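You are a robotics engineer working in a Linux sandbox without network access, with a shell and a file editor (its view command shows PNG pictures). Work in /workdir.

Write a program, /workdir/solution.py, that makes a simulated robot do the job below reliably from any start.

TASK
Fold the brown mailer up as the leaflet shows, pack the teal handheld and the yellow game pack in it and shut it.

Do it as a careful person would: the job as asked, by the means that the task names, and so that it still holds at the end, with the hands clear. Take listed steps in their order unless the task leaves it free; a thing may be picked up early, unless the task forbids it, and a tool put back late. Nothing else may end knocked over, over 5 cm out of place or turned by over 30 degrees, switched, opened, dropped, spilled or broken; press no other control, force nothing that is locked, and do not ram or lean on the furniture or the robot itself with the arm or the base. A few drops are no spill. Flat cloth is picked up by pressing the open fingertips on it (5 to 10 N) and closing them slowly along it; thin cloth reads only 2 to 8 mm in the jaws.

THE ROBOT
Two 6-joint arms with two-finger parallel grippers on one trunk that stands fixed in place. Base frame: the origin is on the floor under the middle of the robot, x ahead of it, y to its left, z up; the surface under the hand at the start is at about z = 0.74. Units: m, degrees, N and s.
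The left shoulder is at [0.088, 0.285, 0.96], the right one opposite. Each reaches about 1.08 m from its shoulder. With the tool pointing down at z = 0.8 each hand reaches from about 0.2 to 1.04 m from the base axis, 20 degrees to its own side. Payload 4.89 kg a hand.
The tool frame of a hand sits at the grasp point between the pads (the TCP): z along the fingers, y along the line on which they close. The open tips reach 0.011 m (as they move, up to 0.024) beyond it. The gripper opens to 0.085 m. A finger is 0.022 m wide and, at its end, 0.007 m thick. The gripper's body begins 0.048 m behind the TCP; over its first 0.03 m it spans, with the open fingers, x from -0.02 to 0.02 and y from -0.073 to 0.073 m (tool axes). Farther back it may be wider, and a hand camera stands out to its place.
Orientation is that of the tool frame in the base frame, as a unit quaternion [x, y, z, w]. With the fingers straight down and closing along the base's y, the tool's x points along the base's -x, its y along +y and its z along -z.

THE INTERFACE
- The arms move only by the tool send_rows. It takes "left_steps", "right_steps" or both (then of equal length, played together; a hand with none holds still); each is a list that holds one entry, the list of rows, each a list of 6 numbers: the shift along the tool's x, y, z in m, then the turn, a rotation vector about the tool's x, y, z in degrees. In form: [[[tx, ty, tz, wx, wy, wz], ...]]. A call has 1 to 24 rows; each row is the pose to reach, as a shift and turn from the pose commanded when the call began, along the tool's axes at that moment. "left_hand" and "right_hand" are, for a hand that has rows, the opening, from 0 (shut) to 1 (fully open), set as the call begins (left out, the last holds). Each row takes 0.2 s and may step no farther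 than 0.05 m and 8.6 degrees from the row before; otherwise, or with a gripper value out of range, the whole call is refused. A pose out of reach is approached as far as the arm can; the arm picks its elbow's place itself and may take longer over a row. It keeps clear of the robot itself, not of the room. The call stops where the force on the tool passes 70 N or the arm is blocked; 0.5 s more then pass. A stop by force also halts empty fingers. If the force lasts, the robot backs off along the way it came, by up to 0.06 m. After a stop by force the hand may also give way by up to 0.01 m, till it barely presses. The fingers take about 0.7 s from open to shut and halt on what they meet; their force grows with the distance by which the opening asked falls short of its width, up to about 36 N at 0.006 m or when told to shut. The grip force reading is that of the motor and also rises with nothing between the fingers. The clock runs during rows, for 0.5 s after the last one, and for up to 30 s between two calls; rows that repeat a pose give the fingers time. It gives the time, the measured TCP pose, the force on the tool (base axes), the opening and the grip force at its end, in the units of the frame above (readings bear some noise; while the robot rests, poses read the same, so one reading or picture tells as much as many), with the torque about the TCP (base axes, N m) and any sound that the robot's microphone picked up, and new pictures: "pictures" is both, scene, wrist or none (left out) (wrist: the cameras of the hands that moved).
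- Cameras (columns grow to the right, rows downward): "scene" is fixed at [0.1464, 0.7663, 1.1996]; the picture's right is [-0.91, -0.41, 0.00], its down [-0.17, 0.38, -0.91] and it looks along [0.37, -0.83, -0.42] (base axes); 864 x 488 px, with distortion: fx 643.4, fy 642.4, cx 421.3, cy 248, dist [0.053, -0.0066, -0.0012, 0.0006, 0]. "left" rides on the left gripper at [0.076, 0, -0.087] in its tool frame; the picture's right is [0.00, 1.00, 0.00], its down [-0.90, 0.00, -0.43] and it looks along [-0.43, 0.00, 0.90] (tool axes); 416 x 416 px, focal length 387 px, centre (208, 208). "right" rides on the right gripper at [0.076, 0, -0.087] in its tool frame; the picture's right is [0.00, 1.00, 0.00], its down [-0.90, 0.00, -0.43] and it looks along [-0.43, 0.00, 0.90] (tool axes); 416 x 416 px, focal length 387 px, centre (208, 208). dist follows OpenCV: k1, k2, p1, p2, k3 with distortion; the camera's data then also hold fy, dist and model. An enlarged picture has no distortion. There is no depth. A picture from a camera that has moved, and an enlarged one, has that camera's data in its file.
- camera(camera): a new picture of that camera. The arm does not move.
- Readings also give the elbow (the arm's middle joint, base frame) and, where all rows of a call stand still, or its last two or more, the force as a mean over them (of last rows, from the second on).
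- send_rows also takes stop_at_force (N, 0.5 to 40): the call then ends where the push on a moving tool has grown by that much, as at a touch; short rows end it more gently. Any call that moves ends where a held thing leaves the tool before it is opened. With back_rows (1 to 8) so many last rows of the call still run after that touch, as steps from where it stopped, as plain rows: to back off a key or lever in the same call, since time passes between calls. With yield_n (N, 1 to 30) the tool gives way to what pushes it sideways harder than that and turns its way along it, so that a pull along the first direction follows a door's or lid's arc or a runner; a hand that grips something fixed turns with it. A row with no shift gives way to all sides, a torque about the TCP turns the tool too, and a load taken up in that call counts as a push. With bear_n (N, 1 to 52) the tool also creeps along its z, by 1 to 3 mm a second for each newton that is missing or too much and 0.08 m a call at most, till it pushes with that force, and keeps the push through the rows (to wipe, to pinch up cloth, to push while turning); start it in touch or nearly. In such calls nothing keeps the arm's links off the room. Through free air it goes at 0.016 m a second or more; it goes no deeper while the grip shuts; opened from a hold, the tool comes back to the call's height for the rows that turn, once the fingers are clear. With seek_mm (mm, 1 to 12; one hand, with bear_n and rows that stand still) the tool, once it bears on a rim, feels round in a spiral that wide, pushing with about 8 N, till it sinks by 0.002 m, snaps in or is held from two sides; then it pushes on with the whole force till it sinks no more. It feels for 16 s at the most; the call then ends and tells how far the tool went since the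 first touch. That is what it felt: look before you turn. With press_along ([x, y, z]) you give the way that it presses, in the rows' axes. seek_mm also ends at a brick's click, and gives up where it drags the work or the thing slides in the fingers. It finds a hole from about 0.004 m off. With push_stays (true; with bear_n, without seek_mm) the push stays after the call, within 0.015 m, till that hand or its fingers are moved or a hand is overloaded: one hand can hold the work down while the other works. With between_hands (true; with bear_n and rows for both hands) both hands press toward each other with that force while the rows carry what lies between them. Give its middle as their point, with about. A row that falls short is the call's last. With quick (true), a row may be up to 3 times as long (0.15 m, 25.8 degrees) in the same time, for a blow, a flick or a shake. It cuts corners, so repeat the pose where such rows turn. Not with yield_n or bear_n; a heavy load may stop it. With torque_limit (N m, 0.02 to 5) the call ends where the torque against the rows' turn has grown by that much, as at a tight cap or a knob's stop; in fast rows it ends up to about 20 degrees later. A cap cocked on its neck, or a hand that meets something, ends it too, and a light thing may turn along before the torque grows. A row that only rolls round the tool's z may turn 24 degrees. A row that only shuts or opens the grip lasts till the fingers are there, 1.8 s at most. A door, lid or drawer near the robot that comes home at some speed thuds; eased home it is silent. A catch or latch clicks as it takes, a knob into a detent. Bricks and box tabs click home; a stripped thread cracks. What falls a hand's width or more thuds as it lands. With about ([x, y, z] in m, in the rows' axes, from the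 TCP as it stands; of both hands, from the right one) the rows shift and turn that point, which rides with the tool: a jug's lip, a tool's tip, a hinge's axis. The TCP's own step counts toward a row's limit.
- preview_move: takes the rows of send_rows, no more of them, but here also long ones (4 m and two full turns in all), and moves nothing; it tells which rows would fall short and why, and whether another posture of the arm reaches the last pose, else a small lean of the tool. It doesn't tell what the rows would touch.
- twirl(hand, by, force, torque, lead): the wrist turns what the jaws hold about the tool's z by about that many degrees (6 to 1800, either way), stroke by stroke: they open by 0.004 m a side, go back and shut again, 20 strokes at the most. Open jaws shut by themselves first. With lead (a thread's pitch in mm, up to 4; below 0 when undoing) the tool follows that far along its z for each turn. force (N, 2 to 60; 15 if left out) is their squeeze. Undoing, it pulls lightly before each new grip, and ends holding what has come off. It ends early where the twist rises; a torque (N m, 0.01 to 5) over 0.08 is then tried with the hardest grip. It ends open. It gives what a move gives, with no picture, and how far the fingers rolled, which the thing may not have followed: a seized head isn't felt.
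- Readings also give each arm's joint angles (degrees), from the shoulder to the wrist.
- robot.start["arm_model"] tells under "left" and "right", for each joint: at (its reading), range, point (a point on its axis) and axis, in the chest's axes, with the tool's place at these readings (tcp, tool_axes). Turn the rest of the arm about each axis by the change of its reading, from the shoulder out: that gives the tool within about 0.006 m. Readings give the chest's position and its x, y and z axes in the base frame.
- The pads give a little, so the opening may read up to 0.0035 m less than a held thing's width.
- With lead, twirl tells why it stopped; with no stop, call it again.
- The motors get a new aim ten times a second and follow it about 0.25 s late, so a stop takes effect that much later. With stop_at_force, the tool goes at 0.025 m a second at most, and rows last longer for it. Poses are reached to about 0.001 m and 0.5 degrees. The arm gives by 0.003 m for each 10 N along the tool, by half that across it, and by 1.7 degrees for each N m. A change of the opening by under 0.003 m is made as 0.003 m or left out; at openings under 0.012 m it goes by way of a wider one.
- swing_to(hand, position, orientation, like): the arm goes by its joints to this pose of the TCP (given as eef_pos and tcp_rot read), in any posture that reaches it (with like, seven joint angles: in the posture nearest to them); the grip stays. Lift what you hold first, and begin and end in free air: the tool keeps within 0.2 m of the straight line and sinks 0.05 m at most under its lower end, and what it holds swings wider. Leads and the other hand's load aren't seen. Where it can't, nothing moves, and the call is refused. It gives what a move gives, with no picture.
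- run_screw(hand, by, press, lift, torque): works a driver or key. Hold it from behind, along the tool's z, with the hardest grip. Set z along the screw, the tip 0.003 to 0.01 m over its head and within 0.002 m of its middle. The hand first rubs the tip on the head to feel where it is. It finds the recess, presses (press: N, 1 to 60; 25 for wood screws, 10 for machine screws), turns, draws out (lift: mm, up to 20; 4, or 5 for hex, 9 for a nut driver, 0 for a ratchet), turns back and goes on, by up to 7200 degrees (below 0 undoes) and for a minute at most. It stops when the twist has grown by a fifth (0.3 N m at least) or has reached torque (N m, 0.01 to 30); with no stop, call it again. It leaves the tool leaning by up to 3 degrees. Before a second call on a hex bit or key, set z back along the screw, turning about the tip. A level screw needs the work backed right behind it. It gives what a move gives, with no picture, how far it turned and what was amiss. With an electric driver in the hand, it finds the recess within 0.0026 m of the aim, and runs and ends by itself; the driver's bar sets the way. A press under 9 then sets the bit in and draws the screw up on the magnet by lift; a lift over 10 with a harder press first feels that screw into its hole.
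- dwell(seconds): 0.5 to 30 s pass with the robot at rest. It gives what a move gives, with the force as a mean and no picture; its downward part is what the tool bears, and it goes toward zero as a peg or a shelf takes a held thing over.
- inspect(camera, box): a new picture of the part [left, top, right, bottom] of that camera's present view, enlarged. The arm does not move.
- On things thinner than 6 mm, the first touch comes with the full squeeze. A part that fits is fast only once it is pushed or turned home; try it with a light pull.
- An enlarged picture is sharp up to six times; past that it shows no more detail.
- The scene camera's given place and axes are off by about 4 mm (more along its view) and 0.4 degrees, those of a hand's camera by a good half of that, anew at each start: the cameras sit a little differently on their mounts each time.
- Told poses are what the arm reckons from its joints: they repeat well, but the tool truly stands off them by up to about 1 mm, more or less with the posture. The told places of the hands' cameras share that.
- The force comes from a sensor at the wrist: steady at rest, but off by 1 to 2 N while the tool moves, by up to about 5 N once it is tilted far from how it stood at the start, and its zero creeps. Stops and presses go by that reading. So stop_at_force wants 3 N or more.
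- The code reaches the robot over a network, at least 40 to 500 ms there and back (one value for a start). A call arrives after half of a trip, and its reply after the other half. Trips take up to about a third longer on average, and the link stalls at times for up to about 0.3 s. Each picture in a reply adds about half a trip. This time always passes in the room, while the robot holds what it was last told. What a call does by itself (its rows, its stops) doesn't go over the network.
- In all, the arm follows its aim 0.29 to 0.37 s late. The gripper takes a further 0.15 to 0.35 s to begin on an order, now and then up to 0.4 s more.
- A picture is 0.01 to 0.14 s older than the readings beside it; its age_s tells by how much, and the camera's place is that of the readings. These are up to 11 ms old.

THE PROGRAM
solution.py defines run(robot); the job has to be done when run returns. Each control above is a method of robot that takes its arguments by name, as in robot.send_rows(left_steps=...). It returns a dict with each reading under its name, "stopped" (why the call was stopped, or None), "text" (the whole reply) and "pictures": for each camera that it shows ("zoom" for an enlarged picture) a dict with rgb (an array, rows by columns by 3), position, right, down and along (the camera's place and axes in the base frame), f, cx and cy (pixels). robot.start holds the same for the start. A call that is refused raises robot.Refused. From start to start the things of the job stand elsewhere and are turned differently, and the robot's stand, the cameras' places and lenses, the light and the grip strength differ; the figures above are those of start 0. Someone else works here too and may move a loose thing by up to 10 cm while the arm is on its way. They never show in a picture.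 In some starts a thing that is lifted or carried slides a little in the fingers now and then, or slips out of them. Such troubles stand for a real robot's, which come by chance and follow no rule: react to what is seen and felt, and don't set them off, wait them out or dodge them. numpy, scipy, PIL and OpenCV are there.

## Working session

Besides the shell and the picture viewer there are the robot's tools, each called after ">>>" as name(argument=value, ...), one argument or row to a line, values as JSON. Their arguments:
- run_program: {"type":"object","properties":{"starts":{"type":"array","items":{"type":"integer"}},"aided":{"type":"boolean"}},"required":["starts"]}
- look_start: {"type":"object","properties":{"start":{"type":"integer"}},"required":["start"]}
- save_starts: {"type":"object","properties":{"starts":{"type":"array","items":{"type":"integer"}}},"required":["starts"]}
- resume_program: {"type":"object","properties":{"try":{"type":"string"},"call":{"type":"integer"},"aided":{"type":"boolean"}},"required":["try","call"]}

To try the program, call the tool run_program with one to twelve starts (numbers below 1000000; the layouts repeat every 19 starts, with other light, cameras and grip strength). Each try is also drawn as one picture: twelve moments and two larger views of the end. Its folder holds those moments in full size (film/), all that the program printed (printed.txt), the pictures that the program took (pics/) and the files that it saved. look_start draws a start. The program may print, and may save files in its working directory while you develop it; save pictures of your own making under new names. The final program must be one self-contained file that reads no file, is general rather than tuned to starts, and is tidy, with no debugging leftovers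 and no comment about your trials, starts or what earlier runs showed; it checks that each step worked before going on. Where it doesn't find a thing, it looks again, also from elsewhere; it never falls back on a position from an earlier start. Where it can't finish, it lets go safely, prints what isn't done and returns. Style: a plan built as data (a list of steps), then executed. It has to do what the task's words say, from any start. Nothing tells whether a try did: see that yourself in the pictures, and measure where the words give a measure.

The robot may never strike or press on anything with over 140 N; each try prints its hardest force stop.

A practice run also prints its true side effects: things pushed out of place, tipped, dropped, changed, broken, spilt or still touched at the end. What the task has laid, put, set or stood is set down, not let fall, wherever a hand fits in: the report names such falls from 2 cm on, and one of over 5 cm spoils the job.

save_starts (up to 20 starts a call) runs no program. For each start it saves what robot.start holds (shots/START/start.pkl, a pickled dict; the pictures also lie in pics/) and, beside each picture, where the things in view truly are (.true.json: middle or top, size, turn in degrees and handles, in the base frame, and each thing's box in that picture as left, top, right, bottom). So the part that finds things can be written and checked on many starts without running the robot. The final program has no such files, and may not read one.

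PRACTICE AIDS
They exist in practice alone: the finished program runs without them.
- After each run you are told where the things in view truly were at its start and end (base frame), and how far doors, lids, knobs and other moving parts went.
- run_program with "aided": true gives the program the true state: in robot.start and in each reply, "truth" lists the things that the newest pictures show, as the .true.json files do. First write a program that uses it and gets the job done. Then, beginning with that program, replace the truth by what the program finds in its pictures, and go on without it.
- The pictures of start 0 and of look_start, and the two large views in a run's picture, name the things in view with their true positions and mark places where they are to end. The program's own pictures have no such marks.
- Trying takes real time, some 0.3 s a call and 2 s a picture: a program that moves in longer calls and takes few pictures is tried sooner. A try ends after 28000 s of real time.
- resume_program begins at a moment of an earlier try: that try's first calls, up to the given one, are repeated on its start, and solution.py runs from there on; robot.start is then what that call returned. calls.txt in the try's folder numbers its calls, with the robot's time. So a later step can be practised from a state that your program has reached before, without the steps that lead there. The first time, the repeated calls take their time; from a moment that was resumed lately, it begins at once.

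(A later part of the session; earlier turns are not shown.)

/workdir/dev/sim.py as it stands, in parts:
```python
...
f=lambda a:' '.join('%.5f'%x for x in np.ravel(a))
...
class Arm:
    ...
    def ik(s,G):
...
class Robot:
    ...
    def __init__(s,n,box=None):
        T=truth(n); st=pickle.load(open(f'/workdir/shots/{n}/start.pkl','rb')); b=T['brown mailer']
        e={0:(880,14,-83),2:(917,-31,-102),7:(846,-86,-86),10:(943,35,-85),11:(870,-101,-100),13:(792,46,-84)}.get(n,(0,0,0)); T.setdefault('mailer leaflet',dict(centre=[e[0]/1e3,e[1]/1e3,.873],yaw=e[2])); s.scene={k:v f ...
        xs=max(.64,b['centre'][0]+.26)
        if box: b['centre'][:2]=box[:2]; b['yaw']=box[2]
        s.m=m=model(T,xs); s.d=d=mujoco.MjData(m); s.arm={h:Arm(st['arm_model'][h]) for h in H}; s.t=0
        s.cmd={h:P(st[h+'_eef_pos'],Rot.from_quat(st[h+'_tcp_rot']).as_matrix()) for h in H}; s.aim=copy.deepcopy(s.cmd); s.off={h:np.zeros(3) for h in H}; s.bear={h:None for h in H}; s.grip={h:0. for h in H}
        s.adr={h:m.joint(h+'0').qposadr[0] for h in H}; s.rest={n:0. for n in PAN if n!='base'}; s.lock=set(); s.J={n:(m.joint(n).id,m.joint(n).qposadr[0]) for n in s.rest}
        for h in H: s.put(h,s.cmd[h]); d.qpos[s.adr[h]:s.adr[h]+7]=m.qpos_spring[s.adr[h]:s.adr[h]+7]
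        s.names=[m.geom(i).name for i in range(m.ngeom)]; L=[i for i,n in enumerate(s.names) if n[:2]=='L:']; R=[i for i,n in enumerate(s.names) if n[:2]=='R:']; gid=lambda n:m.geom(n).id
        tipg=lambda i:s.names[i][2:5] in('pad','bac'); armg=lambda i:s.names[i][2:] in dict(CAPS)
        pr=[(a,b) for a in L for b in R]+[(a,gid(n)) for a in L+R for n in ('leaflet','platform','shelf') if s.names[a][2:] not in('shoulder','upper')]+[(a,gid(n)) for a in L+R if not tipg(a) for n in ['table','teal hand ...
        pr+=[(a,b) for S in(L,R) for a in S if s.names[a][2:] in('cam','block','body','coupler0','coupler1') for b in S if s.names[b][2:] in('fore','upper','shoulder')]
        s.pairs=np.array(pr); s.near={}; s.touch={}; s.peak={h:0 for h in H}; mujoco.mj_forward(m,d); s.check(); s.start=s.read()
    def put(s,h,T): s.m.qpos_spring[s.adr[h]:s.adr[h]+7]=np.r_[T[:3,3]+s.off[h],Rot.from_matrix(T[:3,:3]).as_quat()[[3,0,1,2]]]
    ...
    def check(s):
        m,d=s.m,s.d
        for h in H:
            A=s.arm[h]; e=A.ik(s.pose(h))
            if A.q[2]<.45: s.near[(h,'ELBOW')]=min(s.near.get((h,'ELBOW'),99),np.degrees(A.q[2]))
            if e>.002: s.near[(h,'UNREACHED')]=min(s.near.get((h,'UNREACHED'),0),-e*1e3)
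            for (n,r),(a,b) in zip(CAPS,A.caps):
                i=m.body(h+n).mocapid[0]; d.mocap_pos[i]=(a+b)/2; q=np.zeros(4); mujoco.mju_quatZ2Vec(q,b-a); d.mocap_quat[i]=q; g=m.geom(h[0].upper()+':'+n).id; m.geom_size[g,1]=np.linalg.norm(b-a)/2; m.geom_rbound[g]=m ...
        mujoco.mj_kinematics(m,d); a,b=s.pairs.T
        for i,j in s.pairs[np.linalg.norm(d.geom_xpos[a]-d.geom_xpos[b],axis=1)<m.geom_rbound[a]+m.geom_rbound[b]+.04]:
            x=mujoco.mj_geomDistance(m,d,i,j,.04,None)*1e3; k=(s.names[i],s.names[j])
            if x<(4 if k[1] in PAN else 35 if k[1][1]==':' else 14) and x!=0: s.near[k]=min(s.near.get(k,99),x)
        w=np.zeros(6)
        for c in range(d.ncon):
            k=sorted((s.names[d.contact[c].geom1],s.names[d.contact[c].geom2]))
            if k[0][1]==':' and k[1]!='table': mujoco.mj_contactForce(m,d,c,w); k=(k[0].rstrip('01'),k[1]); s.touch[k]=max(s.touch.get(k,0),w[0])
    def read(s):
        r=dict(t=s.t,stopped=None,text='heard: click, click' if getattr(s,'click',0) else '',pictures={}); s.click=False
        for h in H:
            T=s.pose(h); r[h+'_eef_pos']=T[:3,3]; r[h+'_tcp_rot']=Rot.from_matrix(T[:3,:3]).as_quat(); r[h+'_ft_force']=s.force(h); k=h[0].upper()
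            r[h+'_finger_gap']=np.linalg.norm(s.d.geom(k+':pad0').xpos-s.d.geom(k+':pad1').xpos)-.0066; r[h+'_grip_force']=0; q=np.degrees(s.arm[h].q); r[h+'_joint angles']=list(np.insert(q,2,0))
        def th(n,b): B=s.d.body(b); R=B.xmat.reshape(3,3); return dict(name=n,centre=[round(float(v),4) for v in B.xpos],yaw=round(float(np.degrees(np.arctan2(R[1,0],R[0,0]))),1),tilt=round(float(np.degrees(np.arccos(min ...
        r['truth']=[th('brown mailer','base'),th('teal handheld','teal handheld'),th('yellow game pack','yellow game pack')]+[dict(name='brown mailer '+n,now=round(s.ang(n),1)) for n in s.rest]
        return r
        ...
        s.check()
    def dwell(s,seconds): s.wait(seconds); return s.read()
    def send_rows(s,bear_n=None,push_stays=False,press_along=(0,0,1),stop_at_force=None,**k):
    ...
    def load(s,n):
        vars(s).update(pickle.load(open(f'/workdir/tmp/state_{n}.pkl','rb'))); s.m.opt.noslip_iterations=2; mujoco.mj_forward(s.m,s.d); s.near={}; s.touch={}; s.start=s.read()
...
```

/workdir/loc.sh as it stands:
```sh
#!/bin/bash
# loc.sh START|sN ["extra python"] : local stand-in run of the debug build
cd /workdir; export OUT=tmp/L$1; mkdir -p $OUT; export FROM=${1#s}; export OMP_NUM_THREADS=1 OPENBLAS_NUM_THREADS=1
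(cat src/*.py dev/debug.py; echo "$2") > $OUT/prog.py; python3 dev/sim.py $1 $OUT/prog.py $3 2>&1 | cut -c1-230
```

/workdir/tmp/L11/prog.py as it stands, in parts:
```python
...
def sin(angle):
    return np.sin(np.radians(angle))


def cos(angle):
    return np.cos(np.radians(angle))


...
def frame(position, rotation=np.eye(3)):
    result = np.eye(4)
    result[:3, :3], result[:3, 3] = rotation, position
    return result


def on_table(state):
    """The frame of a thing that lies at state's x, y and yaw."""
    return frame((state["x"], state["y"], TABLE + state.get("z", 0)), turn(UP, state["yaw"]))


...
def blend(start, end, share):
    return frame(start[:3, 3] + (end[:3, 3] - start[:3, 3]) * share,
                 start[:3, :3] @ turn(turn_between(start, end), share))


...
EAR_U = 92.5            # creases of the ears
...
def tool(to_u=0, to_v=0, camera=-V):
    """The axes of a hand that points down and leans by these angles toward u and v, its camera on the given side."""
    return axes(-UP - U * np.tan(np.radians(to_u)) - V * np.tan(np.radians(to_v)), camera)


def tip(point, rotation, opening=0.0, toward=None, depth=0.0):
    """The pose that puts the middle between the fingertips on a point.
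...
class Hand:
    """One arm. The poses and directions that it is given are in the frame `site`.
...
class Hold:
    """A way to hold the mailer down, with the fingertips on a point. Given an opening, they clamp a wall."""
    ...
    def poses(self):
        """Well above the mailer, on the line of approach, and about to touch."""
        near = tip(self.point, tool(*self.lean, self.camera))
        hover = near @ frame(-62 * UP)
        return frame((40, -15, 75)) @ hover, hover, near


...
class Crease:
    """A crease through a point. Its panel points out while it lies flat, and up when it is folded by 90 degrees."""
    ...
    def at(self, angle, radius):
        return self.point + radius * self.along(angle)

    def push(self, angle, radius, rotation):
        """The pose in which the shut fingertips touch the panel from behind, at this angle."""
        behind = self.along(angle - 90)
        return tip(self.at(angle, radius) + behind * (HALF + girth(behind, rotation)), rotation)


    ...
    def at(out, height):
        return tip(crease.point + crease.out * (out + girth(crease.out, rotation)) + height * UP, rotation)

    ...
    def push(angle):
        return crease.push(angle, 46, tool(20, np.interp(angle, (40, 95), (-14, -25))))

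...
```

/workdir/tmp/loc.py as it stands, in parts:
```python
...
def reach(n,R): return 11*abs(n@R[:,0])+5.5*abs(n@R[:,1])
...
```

```bash
cd /workdir; cat > tmp/fitbody.py <<'E'
import sys,pickle,glob,numpy as np
sys.path.insert(0,'dev'); import sim
ns={}; exec(''.join(open(f).read() for f in sorted(glob.glob('src/*.py'))),ns); globals().update({k:v for k,v in ns.items() if k!='__name__'})
st=pickle.load(open('shots/2/start.pkl','rb')); A=sim.Arm(st['arm_model']['right'])
def seg(a,b,c,d):
    s=np.linspace(0,1,21)[:,None]; return np.linalg.norm((a+s*(b-a))[:,None]-(c+s*(d-c))[None],axis=2).min()
def show(T,tag):
    G=T.copy(); G[:3,3]/=1000; A.good=A.at.copy()
    S=A.fk(A.at)[0]
    for s in np.linspace(.1,1,10): e=A.ik(blend(S,G,s))
    c=A.caps
    print(tag,'e%.0f'%(e*1e3),np.degrees(A.q).round(),'w1',(c[4][0]*1e3).round(),(c[4][1]*1e3).round(),'sh-dist',[round(seg(*c[0],*c[i])*1e3) for i in (3,4,5,6)],'axis',round(np.hypot(*(c[4][0][:2]-[.06,-.42]))*1e3))
for y,L in ((0,[180,180]),(-100,[180,180]),(-200,[220,180]),(-285,[300,270,240,220,160,150]),(-350,[320,300,270,250,220,210])):
    for z,x in zip((750,800,850,900,950,1000),L): show(tip((x+5,y,z),tool(camera=-U)),f'{x} {y} {z}')
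M=on_table(dict(x=352,y=-48,yaw=-90)); show(M@tip((70,-115.3,119),tool(20,-14)),'front')
show(tip((288,-311,794),tool(camera=-U)),'lid')
E
python3 tmp/fitbody.py; python3 - <<'E'
import sys; sys.path.insert(0,'/workdir/dev'); import sim
for n in (1,3,8,17):
    r=sim.Robot(n); print(n,r.near,r.start['left_eef_pos'].round(3),r.start['right_eef_pos'].round(3))
E
```

```text
180 0 750 e0 [ 56.  19. 134. 152.  90.  56.] w1 [ 242. -160. 1016.] [ 116.  -74. 1016.] sh-dist [307, 322, 307, 417] axis 317
180 0 800 e0 [ 56.  11. 132. 143.  90.  56.] w1 [ 242. -160. 1066.] [ 116.  -74. 1066.] sh-dist [316, 334, 320, 419] axis 317
180 -100 750 e0 [ 46.   9. 149. 158.  90.  46.] w1 [ 213. -267. 1016.] [ 104. -161. 1016.] sh-dist [222, 223, 209, 316] axis 216
180 -100 800 e0 [ 46.  -2. 146. 145.  90.  46.] w1 [ 213. -267. 1066.] [ 104. -161. 1066.] sh-dist [237, 241, 227, 319] axis 216
220 -200 750 e0 [ 24.   1. 159. 160.  90.  24.] w1 [ 189. -366. 1016.] [ 128. -227. 1016.] sh-dist [151, 151, 137, 240] axis 140
180 -200 800 e0 [ 28. -20. 159. 139.  90.  28.] w1 [ 162. -368. 1066.] [  90. -234. 1066.] sh-dist [156, 156, 145, 218] axis 115
300 -285 750 e0 [  0.   2. 158. 160.  90.   0.] w1 [ 206. -422. 1016.] [ 205. -270. 1016.] sh-dist [156, 156, 142, 246] axis 146
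270 -285 800 e0 [  0. -20. 158. 139.  90.   0.] w1 [ 176. -423. 1066.] [ 175. -270. 1066.] sh-dist [157, 157, 146, 219] axis 116
240 -285 850 e0 [  0. -38. 155. 117.  90.   0.] w1 [ 146. -423. 1116.] [ 145. -271. 1116.] sh-dist [178, 178, 171, 207] axis 86
220 -285 900 e0 [  0. -49. 150. 101.  90.   0.] w1 [ 126. -423. 1166.] [ 125. -271. 1166.] sh-dist [215, 216, 212, 217] axis 66
160 -285 950 e0 [  0. -63. 144.  80.  90.   0.] w1 [  66. -423. 1216.] [  65. -271. 1216.] sh-dist [251, 256, 256, 218] axis 7
150 -285 1000 e0 [  0. -63. 136.  73.  90.   0.] w1 [  56. -423. 1266.] [  55. -271. 1266.] sh-dist [294, 306, 306, 259] axis 5
320 -350 750 e0 [-14.   1. 159. 160.  90. -14.] w1 [ 194. -458. 1016.] [ 232. -310. 1016.] sh-dist [150, 150, 136, 239] axis 139
300 -350 800 e0 [-16. -19. 158. 139.  90. -16.] w1 [ 171. -455. 1066.] [ 213. -308. 1066.] sh-dist [157, 157, 147, 220] axis 117
270 -350 850 e0 [-18. -39. 156. 116.  90. -18.] w1 [ 137. -449. 1116.] [ 185. -304. 1116.] sh-dist [176, 176, 170, 203] axis 82
250 -350 900 e0 [-21. -51. 150.  99.  90. -21.] w1 [ 113. -443. 1166.] [ 167. -301. 1166.] sh-dist [212, 214, 210, 212] axis 58
220 -350 950 e0 [-25. -61. 144.  83.  90. -25.] w1 [  76. -431. 1216.] [ 141. -293. 1216.] sh-dist [252, 256, 256, 225] axis 19
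210 -350 1000 e0 [-28. -61. 136.  75.  90. -28.] w1 [  63. -425. 1266.] [ 133. -290. 1266.] sh-dist [294, 306, 306, 263] axis 6
front e0 [ 28. -21. 159. 159.  79.  32.] w1 [ 158. -371. 1066.] [  87. -237. 1066.] sh-dist [152, 152, 138, 240] axis 110
lid e0 [ -6. -18. 159. 141.  90.  -6.] w1 [ 173. -436. 1060.] [ 190. -285. 1060.] sh-dist [152, 152, 141, 217] axis 114
1 {('L:w2', 'shelf'): -43.7629467032619, ('L:w3', 'shelf'): -41.82269927671483, ('R:w2', 'shelf'): 12.800504185162758, ('R:w3', 'shelf'): 3.70046325501696} [0.649 0.247 1.027] [ 0.604 -0.317  1.079]
3 {('L:w2', 'shelf'): -25.631915701119965, ('L:w3', 'shelf'): -36.56883778277824} [0.655 0.258 0.989] [ 0.588 -0.219  1.053]
8 {('R:w2', 'shelf'): -0.8119515450393731, ('R:w3', 'shelf'): -13.800306510775743} [0.539 0.155 1.061] [ 0.653 -0.282  0.964]
17 {('L:w2', 'shelf'): -17.801414973930214, ('L:w3', 'shelf'): -15.801465199159418} [0.615 0.169 1.026] [ 0.517 -0.296  1.071]
```

```bash
cd /workdir; python3 - <<'E'
s=open('dev/sim.py').read()
s=s.replace("            if e>.002: s.near","            if A.q[2]>np.radians(153): s.near[(h,'FOLDED')]=min(s.near.get((h,'FOLDED'),99),158-np.degrees(A.q[2]))\n            if e>.002: s.near")
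s=s.replace("s.check(); s.start=s.read()","s.check(); s.near={}; s.start=s.read()",1)
s=s.replace("    def dwell(","    def preview_move(s,**k):\n        r=s.read()\n        for h in H:\n            if h+'_steps' in k:\n                A=copy.deepcopy(s.arm[h]); last=np.zeros(6)\n                for x in np.array(k[h+'_steps'][0]):\n                    for f_ in np.linspace(.1,1,10):\n                        y=last+(x-last)*f_\n                        if A.ik(s.cmd[h]@P(y[:3],Rot.from_rotvec(y[3:],degrees=True).as_matrix()))>.002 or A.q[2]>np.radians(158): r[h+' hand would fall short']='row'; r['text']=h+' hand would fall short'\n                    last=x\n        return r\n    def dwell(")
open('dev/sim.py','w').write(s)
E
cat > dev/rec.py <<'E'

REC=[]; CUR=[None,None]
_play=Hand.play
def play(self,rows,options):
    import inspect
    fr=[f for f in inspect.stack() if f.function not in ('play','move','travel','rise','withdraw','bear')][0]
    REC.append(dict(step=CUR[0],side=self.side,rows=[r.copy() for r in rows],mailer=dict(CUR[1].mailer),fn=fr.function,code=fr.code_context[0].strip()[:70])); return _play(self,rows,options)
Hand.play=play
_att2=attempt
def attempt(job,step,again):
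    CUR[:]=step.what,job; _att2(job,step,again); pickle.dump(REC,open('/workdir/tmp/rec.pkl','wb'))
E
cat > dev/reach.py <<'E'
"""max elbow angle per move for mailer places; usage: reach.py X Y [X Y ...]"""
import sys,pickle,glob,numpy as np
sys.path.insert(0,'/workdir/dev'); import sim
ns={}; exec(''.join(open(f).read() for f in sorted(glob.glob('/workdir/src/*.py'))),ns); globals().update({k:v for k,v in ns.items() if k!='__name__'})
st=pickle.load(open('/workdir/shots/4/start.pkl','rb')); REC=pickle.load(open('/workdir/tmp/rec.pkl','rb'))
def elbow(T,side):
    # distance from the shoulder to the first wrist joint (UR5e geometry), as an elbow angle
    z=T[:3,2]; wc=T[:3,3]-z*242; d=wc[:2]-np.array([60,-420*side]); r=np.hypot(*d)
    if r<136: return 180
    a=np.arctan2(d[1],d[0])-side*np.arcsin(133.3/r); n=np.array([-np.sin(a),np.cos(a),0]); f=np.array([np.cos(a),np.sin(a),0])
    w=np.cross(n,z); w/=np.linalg.norm(w); w*=np.sign(w@f) if abs(w@f)>1e-3 else 1
    p=wc-w*99.7-n*side*133.3-np.array([60,-420*side,960]); D=np.linalg.norm(p)
    return 180-np.degrees(np.arccos(np.clip((425**2+392.2**2-D**2)/(2*425*392.2),-1,1)))
if __name__=='__main__':
  P=np.array(sys.argv[1:],float).reshape(-1,2); out={}
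  for r in REC:
    if r['fn'] in('stand','hover_over','pick_up') or r['step'].startswith(('find',"lift the lid","raise","bring")): continue
    m=r['mailer']
    for i,(X,Y) in enumerate(P):
        M=frame((X-m['x'],Y-m['y'],0)); e=max(elbow(M@T,r['side']) for T in r['rows']); k=(r['step'][:26],r['side'],r['code'])
        out.setdefault(k,np.zeros(len(P)))[i]=max(out.get(k,np.zeros(len(P)))[i],e)
  print(P.astype(int).tolist())
  for k,v in out.items():
    if v.max()>154: print(v.round().astype(int),*k)
E
sleep 200; for s in 11 12 13 14 15 16 18; do tail -n 3 tmp/loc$s.txt | head -1; done; ./loc.sh 4 "$(cat dev/rec.py)" | tail -3
```

```text
The mailer is folded, packed and shut.
The mailer is folded, packed and shut.
The mailer is folded, packed and shut.
The mailer is folded, packed and shut.
The mailer is folded, packed and shut.
   touch:  | peak 0 0
t=589tail: cannot open 'tmp/loc14.txt' for reading: No such file or directory
```

```bash
cd /workdir; python3 - <<'E'
import sys; sys.path.insert(0,'dev'); from reach import *
for x,y,z in ((220,-200,750),(300,-285,750),(320,-350,750),(270,-285,800),(240,-285,850)): print(round(elbow(tip((x+5,y,z),tool(camera=-U)),1)),end=' ')
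print(round(elbow(on_table(dict(x=352,y=-48,yaw=-90))@tip((70,-115.3,119),tool(20,-14)),1)))
E
python3 dev/reach.py 450 0 400 0 400 -50 350 0 350 -50 350 -100 350 50
```

```text
159 158 159 158 155 159
[[450, 0], [400, 0], [400, -50], [350, 0], [350, -50], [350, -100], [350, 50]]
[148 154 149 159 153 146 163] fold the back wall up -1 holder.travel(above, opening=hold.opening)
[148 154 148 159 152 145 165] fold the back wall up -1 holder.move(hover, near, stride=25, rest=1)
[139 144 137 149 142 134 155] fold the back wall up -1 holder.bear(hold.force, hold.way, push_stays=True)
[139 145 138 149 143 135 156] fold the front wall up -1 holder.rise(12, opening=hold.opening, rest=2 if hold.opening else 0)
[148 154 149 159 154 147 164] fold the front wall up -1 holder.move(hover, above)
[141 147 142 152 147 141 156] fold the front wall up -1 holder.travel(above, opening=hold.opening)
[144 147 154 150 157 164 142] fold the front wall up 1 hand.travel(tip((22, -138, 80), steep), opening=0)
[144 148 155 151 159 167 143] fold the front wall up 1 hand.move(*tips([(22, -135, 8), (22, -105, 9), (22, -93, 16)], steep),
[148 152 156 155 159 164 150] fold the front wall up 1 hand.move(*map(push, range(130, 60, -15)), *tips([(22, -110, 80), (120
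[142 150 149 157 155 153 156] fold the right back ear in 1 hand.travel(tip((190, end * 40, 110), rotation), opening=0)
[142 149 153 157 160 162 154] fold the right back ear in 1 hand.move(*tips([(190, end * 105, 45), (128, end * 103, 24)], rotation
[146 154 154 161 161 162 159] fold the right back ear in 1 hand.move(*[crease.push(angle, 34, rotation) for angle in range(144, 7
[145 152 151 158 156 154 157] fold the right front ear i 1 hand.travel(tip((190, end * 40, 110), rotation), opening=0)
[158 165 166 172 173 172 171] fold the right front ear i 1 hand.move(*tips([(190, end * 105, 45), (128, end * 103, 24)], rotation
[144 152 154 159 161 162 156] fold the right front ear i 1 hand.move(*[crease.push(angle, 34, rotation) for angle in range(144, 7
[135 142 146 149 153 156 144] lift the right side's edge 1 hand.move(at(length + 6, 10), rest=1)
[135 142 146 149 153 156 144] lift the right side's edge 1 hand.move(at(length + 4, -depth), stride=3, rest=2)
[135 142 146 149 153 156 144] lift the right side's edge 1 hand.move(*[at(length - bite * share, -depth) for share in np.linspace
[143 151 151 158 158 157 157] roll the right side wall i 1 hand.move(*tips([(238, 0, 40), (223.5, 0, 6), (205.5, 0, 6)], tool(35)
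[142 150 150 158 158 157 156] roll the right side wall i 1 hand.move(*tips([crease.at(angle, np.interp(angle, (5, 40), (108, 96))
[142 149 150 157 157 157 155] roll the right side wall i 1 hand.move(*[tip(crease.at(angle, radius), tool(lean), 50, toward=-U, d
[140 147 149 155 157 157 151] roll the right side wall i 1 hand.move(tip((face, 0, z), tool(lean), opening, toward=U), opening=op
[135 140 146 144 150 157 137] roll the right side wall i 1 hand.move(astride(5, 22, -10, 20), astride(30, 28, -46, 20), stride=10
[135 140 146 143 150 156 137] roll the right side wall i 1 hand.move(astride(30, 17, -46, 10), opening=0, stride=3, rest=3)
[135 140 146 143 150 156 137] roll the right side wall i 1 hand.bear(52, rest=12, opening=opening)
[136 141 147 144 151 157 137] roll the right side wall i 1 hand.rise(25)
[137 141 148 145 152 159 138] roll the right side wall i 1 hand.rise(70, opening=30)
[140 148 147 155 154 151 154] fold the left back ear in -1 hand.travel(tip((190, end * 40, 110), rotation), opening=0)
[141 148 144 156 152 149 159] fold the left back ear in -1 hand.move(*tips([(190, end * 105, 45), (128, end * 103, 24)], rotation
[145 152 150 159 158 154 160] fold the left back ear in -1 hand.move(*[crease.push(angle, 34, rotation) for angle in range(144, 7
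[142 149 148 155 155 153 154] fold the left front ear in -1 hand.travel(tip((190, end * 40, 110), rotation), opening=0)
[155 162 161 170 168 165 171] fold the left front ear in -1 hand.move(*tips([(190, end * 105, 45), (128, end * 103, 24)], rotation
[142 149 147 157 154 150 159] fold the left front ear in -1 hand.move(*[crease.push(angle, 34, rotation) for angle in range(144, 7
[140 148 147 156 155 152 156] roll the left side wall in -1 hand.move(*tips([(238, 0, 40), (223.5, 0, 6), (205.5, 0, 6)], tool(35)
[140 148 146 156 154 150 156] roll the left side wall in -1 hand.move(*tips([crease.at(angle, np.interp(angle, (5, 40), (108, 96))
[139 147 145 155 153 149 155] roll the left side wall in -1 hand.move(*[tip(crease.at(angle, radius), tool(lean), 50, toward=-U, d
[138 146 142 153 149 144 155] roll the left side wall in -1 hand.move(tip((face, 0, z), tool(lean), opening, toward=U), opening=op
[135 139 145 143 149 155 137] fold the lid's left wing i 1 holder.move(hover, near, stride=25, rest=1)
[132 137 144 142 149 155 135] fold the lid's left wing i 1 holder.move(opening=0, rest=3)
[132 137 144 142 149 155 135] fold the lid's left wing i 1 holder.bear(hold.force, hold.way, push_stays=True)
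[132 137 144 142 149 155 135] fold the lid's right wing  1 holder.rise(12, opening=hold.opening, rest=2 if hold.opening else 0)
[134 139 144 143 148 155 136] fold the lid's right wing  1 holder.move(hover, above)
[136 143 146 150 153 155 146] fold the lid's right wing  1 hand.move(*map(push, [*np.linspace(0, 90, 9), *np.linspace(100, 172, 8
[138 145 146 152 153 155 151] fold the lid's right wing  1 hand.move(*map(push, np.linspace(157, 75, 6)), tip((170, 20, 130), pus
[138 144 148 149 153 156 144] pack the handheld 1 hand.travel(*[tip((*point, CARRY_HEIGHT), rotation, GRIP_WIDTH) for po
[138 146 147 153 155 155 151] pack the game pack 1 holder.move(hover, near, stride=25, rest=1)
[138 145 147 153 155 155 149] pack the game pack 1 holder.bear(hold.force, hold.way, push_stays=True)
[138 145 147 152 154 155 149] shut the lid 1 holder.rise(12, opening=hold.opening, rest=2 if hold.opening else 0)
```

```bash
cd /workdir; tail -n 3 tmp/loc14.txt | head -1; python3 - <<'E'
import sys; sys.path.insert(0,'dev'); from reach import *
def e(tag,T):
    print('%-28s'%tag,[round(elbow(on_table(dict(x=X,y=Y,yaw=-90))@T,1),1) for X,Y in ((360,0),(360,-30),(360,30),(380,0),(380,-40),(400,-40))])
for n,T in zip('above hover near'.split(),Hold((0,-42,9),(35,-15)).poses()): e('hold '+n,T)
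h=Hold((0,-42,9),(35,-15)).poses()[1]; e('above2',frame((20,10,75))@h)
for lean in ((45,14),(40,20),(35,25)):
    for p in ((150,-100,110),(128,-103,24),(128,-92,24)): e(f'fe {lean} {p}',tip(p,tool(*lean)))
    c=Crease((EAR_U,-57.5,22),U,V)
    for a in (-24,30,90): e(f'  push {a}',c.push(a,34,tool(*lean)))
for p in ((190,40,110),(190,105,45),(150,25,60),(170,10,110),(150,30,110)): e(f'be {p}',tip(p,tool(45,-14)))
c=Crease((EAR_U,57.5,22),U,-V)
for a in (30,90,156): e(f'  push {a}',c.push(a,34,tool(45,-14)))
for p in ((238,0,40),(223,0,6),(205,0,6)): e(f'roll {p}',tip(p,tool(35)))
for p in ((22,-138,80),(22,-135,8),(22,-110,80)): e(f'ff {p}',tip(p,tool(20,-14)))
e('ff end',tip((120,-90,160),tool()))
E
```

```text
The mailer is folded, packed and shut.
hold above                   [np.float64(158.1), np.float64(160.9), np.float64(154.7), np.float64(156.1), np.float64(159.6), np.float64(157.4)]
hold hover                   [np.float64(154.5), np.float64(158.5), np.float64(150.3), np.float64(152.5), np.float64(157.6), np.float64(155.2)]
hold near                    [np.float64(147.7), np.float64(151.8), np.float64(143.6), np.float64(145.9), np.float64(151.1), np.float64(148.9)]
above2                       [np.float64(153.5), np.float64(156.5), np.float64(150.0), np.float64(151.4), np.float64(155.3), np.float64(153.0)]
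fe (45, 14) (150, -100, 110) [np.float64(155.5), np.float64(155.3), np.float64(155.4), np.float64(153.2), np.float64(152.9), np.float64(150.6)]
fe (45, 14) (128, -103, 24)  [np.float64(161.1), np.float64(162.0), np.float64(159.6), np.float64(158.1), np.float64(159.2), np.float64(156.1)]
fe (45, 14) (128, -92, 24)   [np.float64(159.5), np.float64(160.4), np.float64(158.0), np.float64(156.5), np.float64(157.5), np.float64(154.5)]
  push -24                   [np.float64(157.7), np.float64(158.8), np.float64(156.0), np.float64(154.7), np.float64(156.0), np.float64(153.0)]
  push 30                    [np.float64(153.6), np.float64(154.4), np.float64(152.2), np.float64(150.6), np.float64(151.5), np.float64(148.5)]
  push 90                    [np.float64(148.1), np.float64(149.3), np.float64(146.3), np.float64(145.1), np.float64(146.6), np.float64(143.6)]
fe (40, 20) (150, -100, 110) [np.float64(150.5), np.float64(150.8), np.float64(149.9), np.float64(148.1), np.float64(148.4), np.float64(145.9)]
fe (40, 20) (128, -103, 24)  [np.float64(155.5), np.float64(156.7), np.float64(153.9), np.float64(152.7), np.float64(154.0), np.float64(151.1)]
fe (40, 20) (128, -92, 24)   [np.float64(154.0), np.float64(155.1), np.float64(152.3), np.float64(151.1), np.float64(152.4), np.float64(149.4)]
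  push -24                   [np.float64(152.2), np.float64(153.4), np.float64(150.4), np.float64(149.3), np.float64(150.8), np.float64(147.8)]
  push 30                    [np.float64(148.3), np.float64(149.3), np.float64(146.8), np.float64(145.3), np.float64(146.6), np.float64(143.5)]
  push 90                    [np.float64(142.7), np.float64(144.1), np.float64(141.0), np.float64(139.8), np.float64(141.4), np.float64(138.4)]
fe (35, 25) (150, -100, 110) [np.float64(145.5), np.float64(146.3), np.float64(144.5), np.float64(143.0), np.float64(143.9), np.float64(141.3)]
fe (35, 25) (128, -103, 24)  [np.float64(150.1), np.float64(151.6), np.float64(148.3), np.float64(147.3), np.float64(149.0), np.float64(146.1)]
fe (35, 25) (128, -92, 24)   [np.float64(148.6), np.float64(150.0), np.float64(146.8), np.float64(145.7), np.float64(147.4), np.float64(144.5)]
  push -24                   [np.float64(146.7), np.float64(148.2), np.float64(144.9), np.float64(143.9), np.float64(145.7), np.float64(142.7)]
  push 30                    [np.float64(143.0), np.float64(144.3), np.float64(141.3), np.float64(140.1), np.float64(141.6), np.float64(138.6)]
  push 90                    [np.float64(137.3), np.float64(138.9), np.float64(135.5), np.float64(134.4), np.float64(136.3), np.float64(133.3)]
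be (190, 40, 110)            [np.float64(154.2), np.float64(153.7), np.float64(154.0), np.float64(151.4), np.float64(150.9), np.float64(148.2)]
be (190, 105, 45)            [np.float64(146.6), np.float64(146.9), np.float64(145.8), np.float64(143.5), np.float64(143.7), np.float64(140.6)]
be (150, 25, 60)             [np.float64(157.8), np.float64(158.7), np.float64(156.0), np.float64(154.7), np.float64(155.7), np.float64(152.7)]
be (170, 10, 110)            [np.float64(158.2), np.float64(157.9), np.float64(157.7), np.float64(155.5), np.float64(155.2), np.float64(152.6)]
be (150, 30, 110)            [np.float64(155.2), np.float64(155.6), np.float64(154.0), np.float64(152.3), np.float64(152.8), np.float64(150.0)]
  push 30                    [np.float64(152.2), np.float64(153.9), np.float64(149.9), np.float64(149.2), np.float64(151.2), np.float64(148.0)]
  push 90                    [np.float64(154.1), np.float64(156.6), np.float64(151.1), np.float64(151.2), np.float64(154.2), np.float64(151.1)]
  push 156                   [np.float64(149.7), np.float64(152.6), np.float64(146.5), np.float64(147.0), np.float64(150.5), np.float64(147.6)]
roll (238, 0, 40)            [np.float64(154.4), np.float64(154.1), np.float64(154.2), np.float64(151.4), np.float64(151.0), np.float64(148.1)]
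roll (223, 0, 6)             [np.float64(155.5), np.float64(155.6), np.float64(154.8), np.float64(152.4), np.float64(152.4), np.float64(149.3)]
roll (205, 0, 6)             [np.float64(155.1), np.float64(155.6), np.float64(154.2), np.float64(152.0), np.float64(152.5), np.float64(149.4)]
ff (22, -138, 80)            [np.float64(149.8), np.float64(154.2), np.float64(145.4), np.float64(148.7), np.float64(154.4), np.float64(153.1)]
ff (22, -135, 8)             [np.float64(151.0), np.float64(155.6), np.float64(146.4), np.float64(149.9), np.float64(155.9), np.float64(154.5)]
ff (22, -110, 80)            [np.float64(148.3), np.float64(152.5), np.float64(144.0), np.float64(147.0), np.float64(152.5), np.float64(151.0)]
ff end                       [np.float64(134.6), np.float64(137.5), np.float64(131.4), np.float64(133.1), np.float64(136.9), np.float64(135.2)]
```

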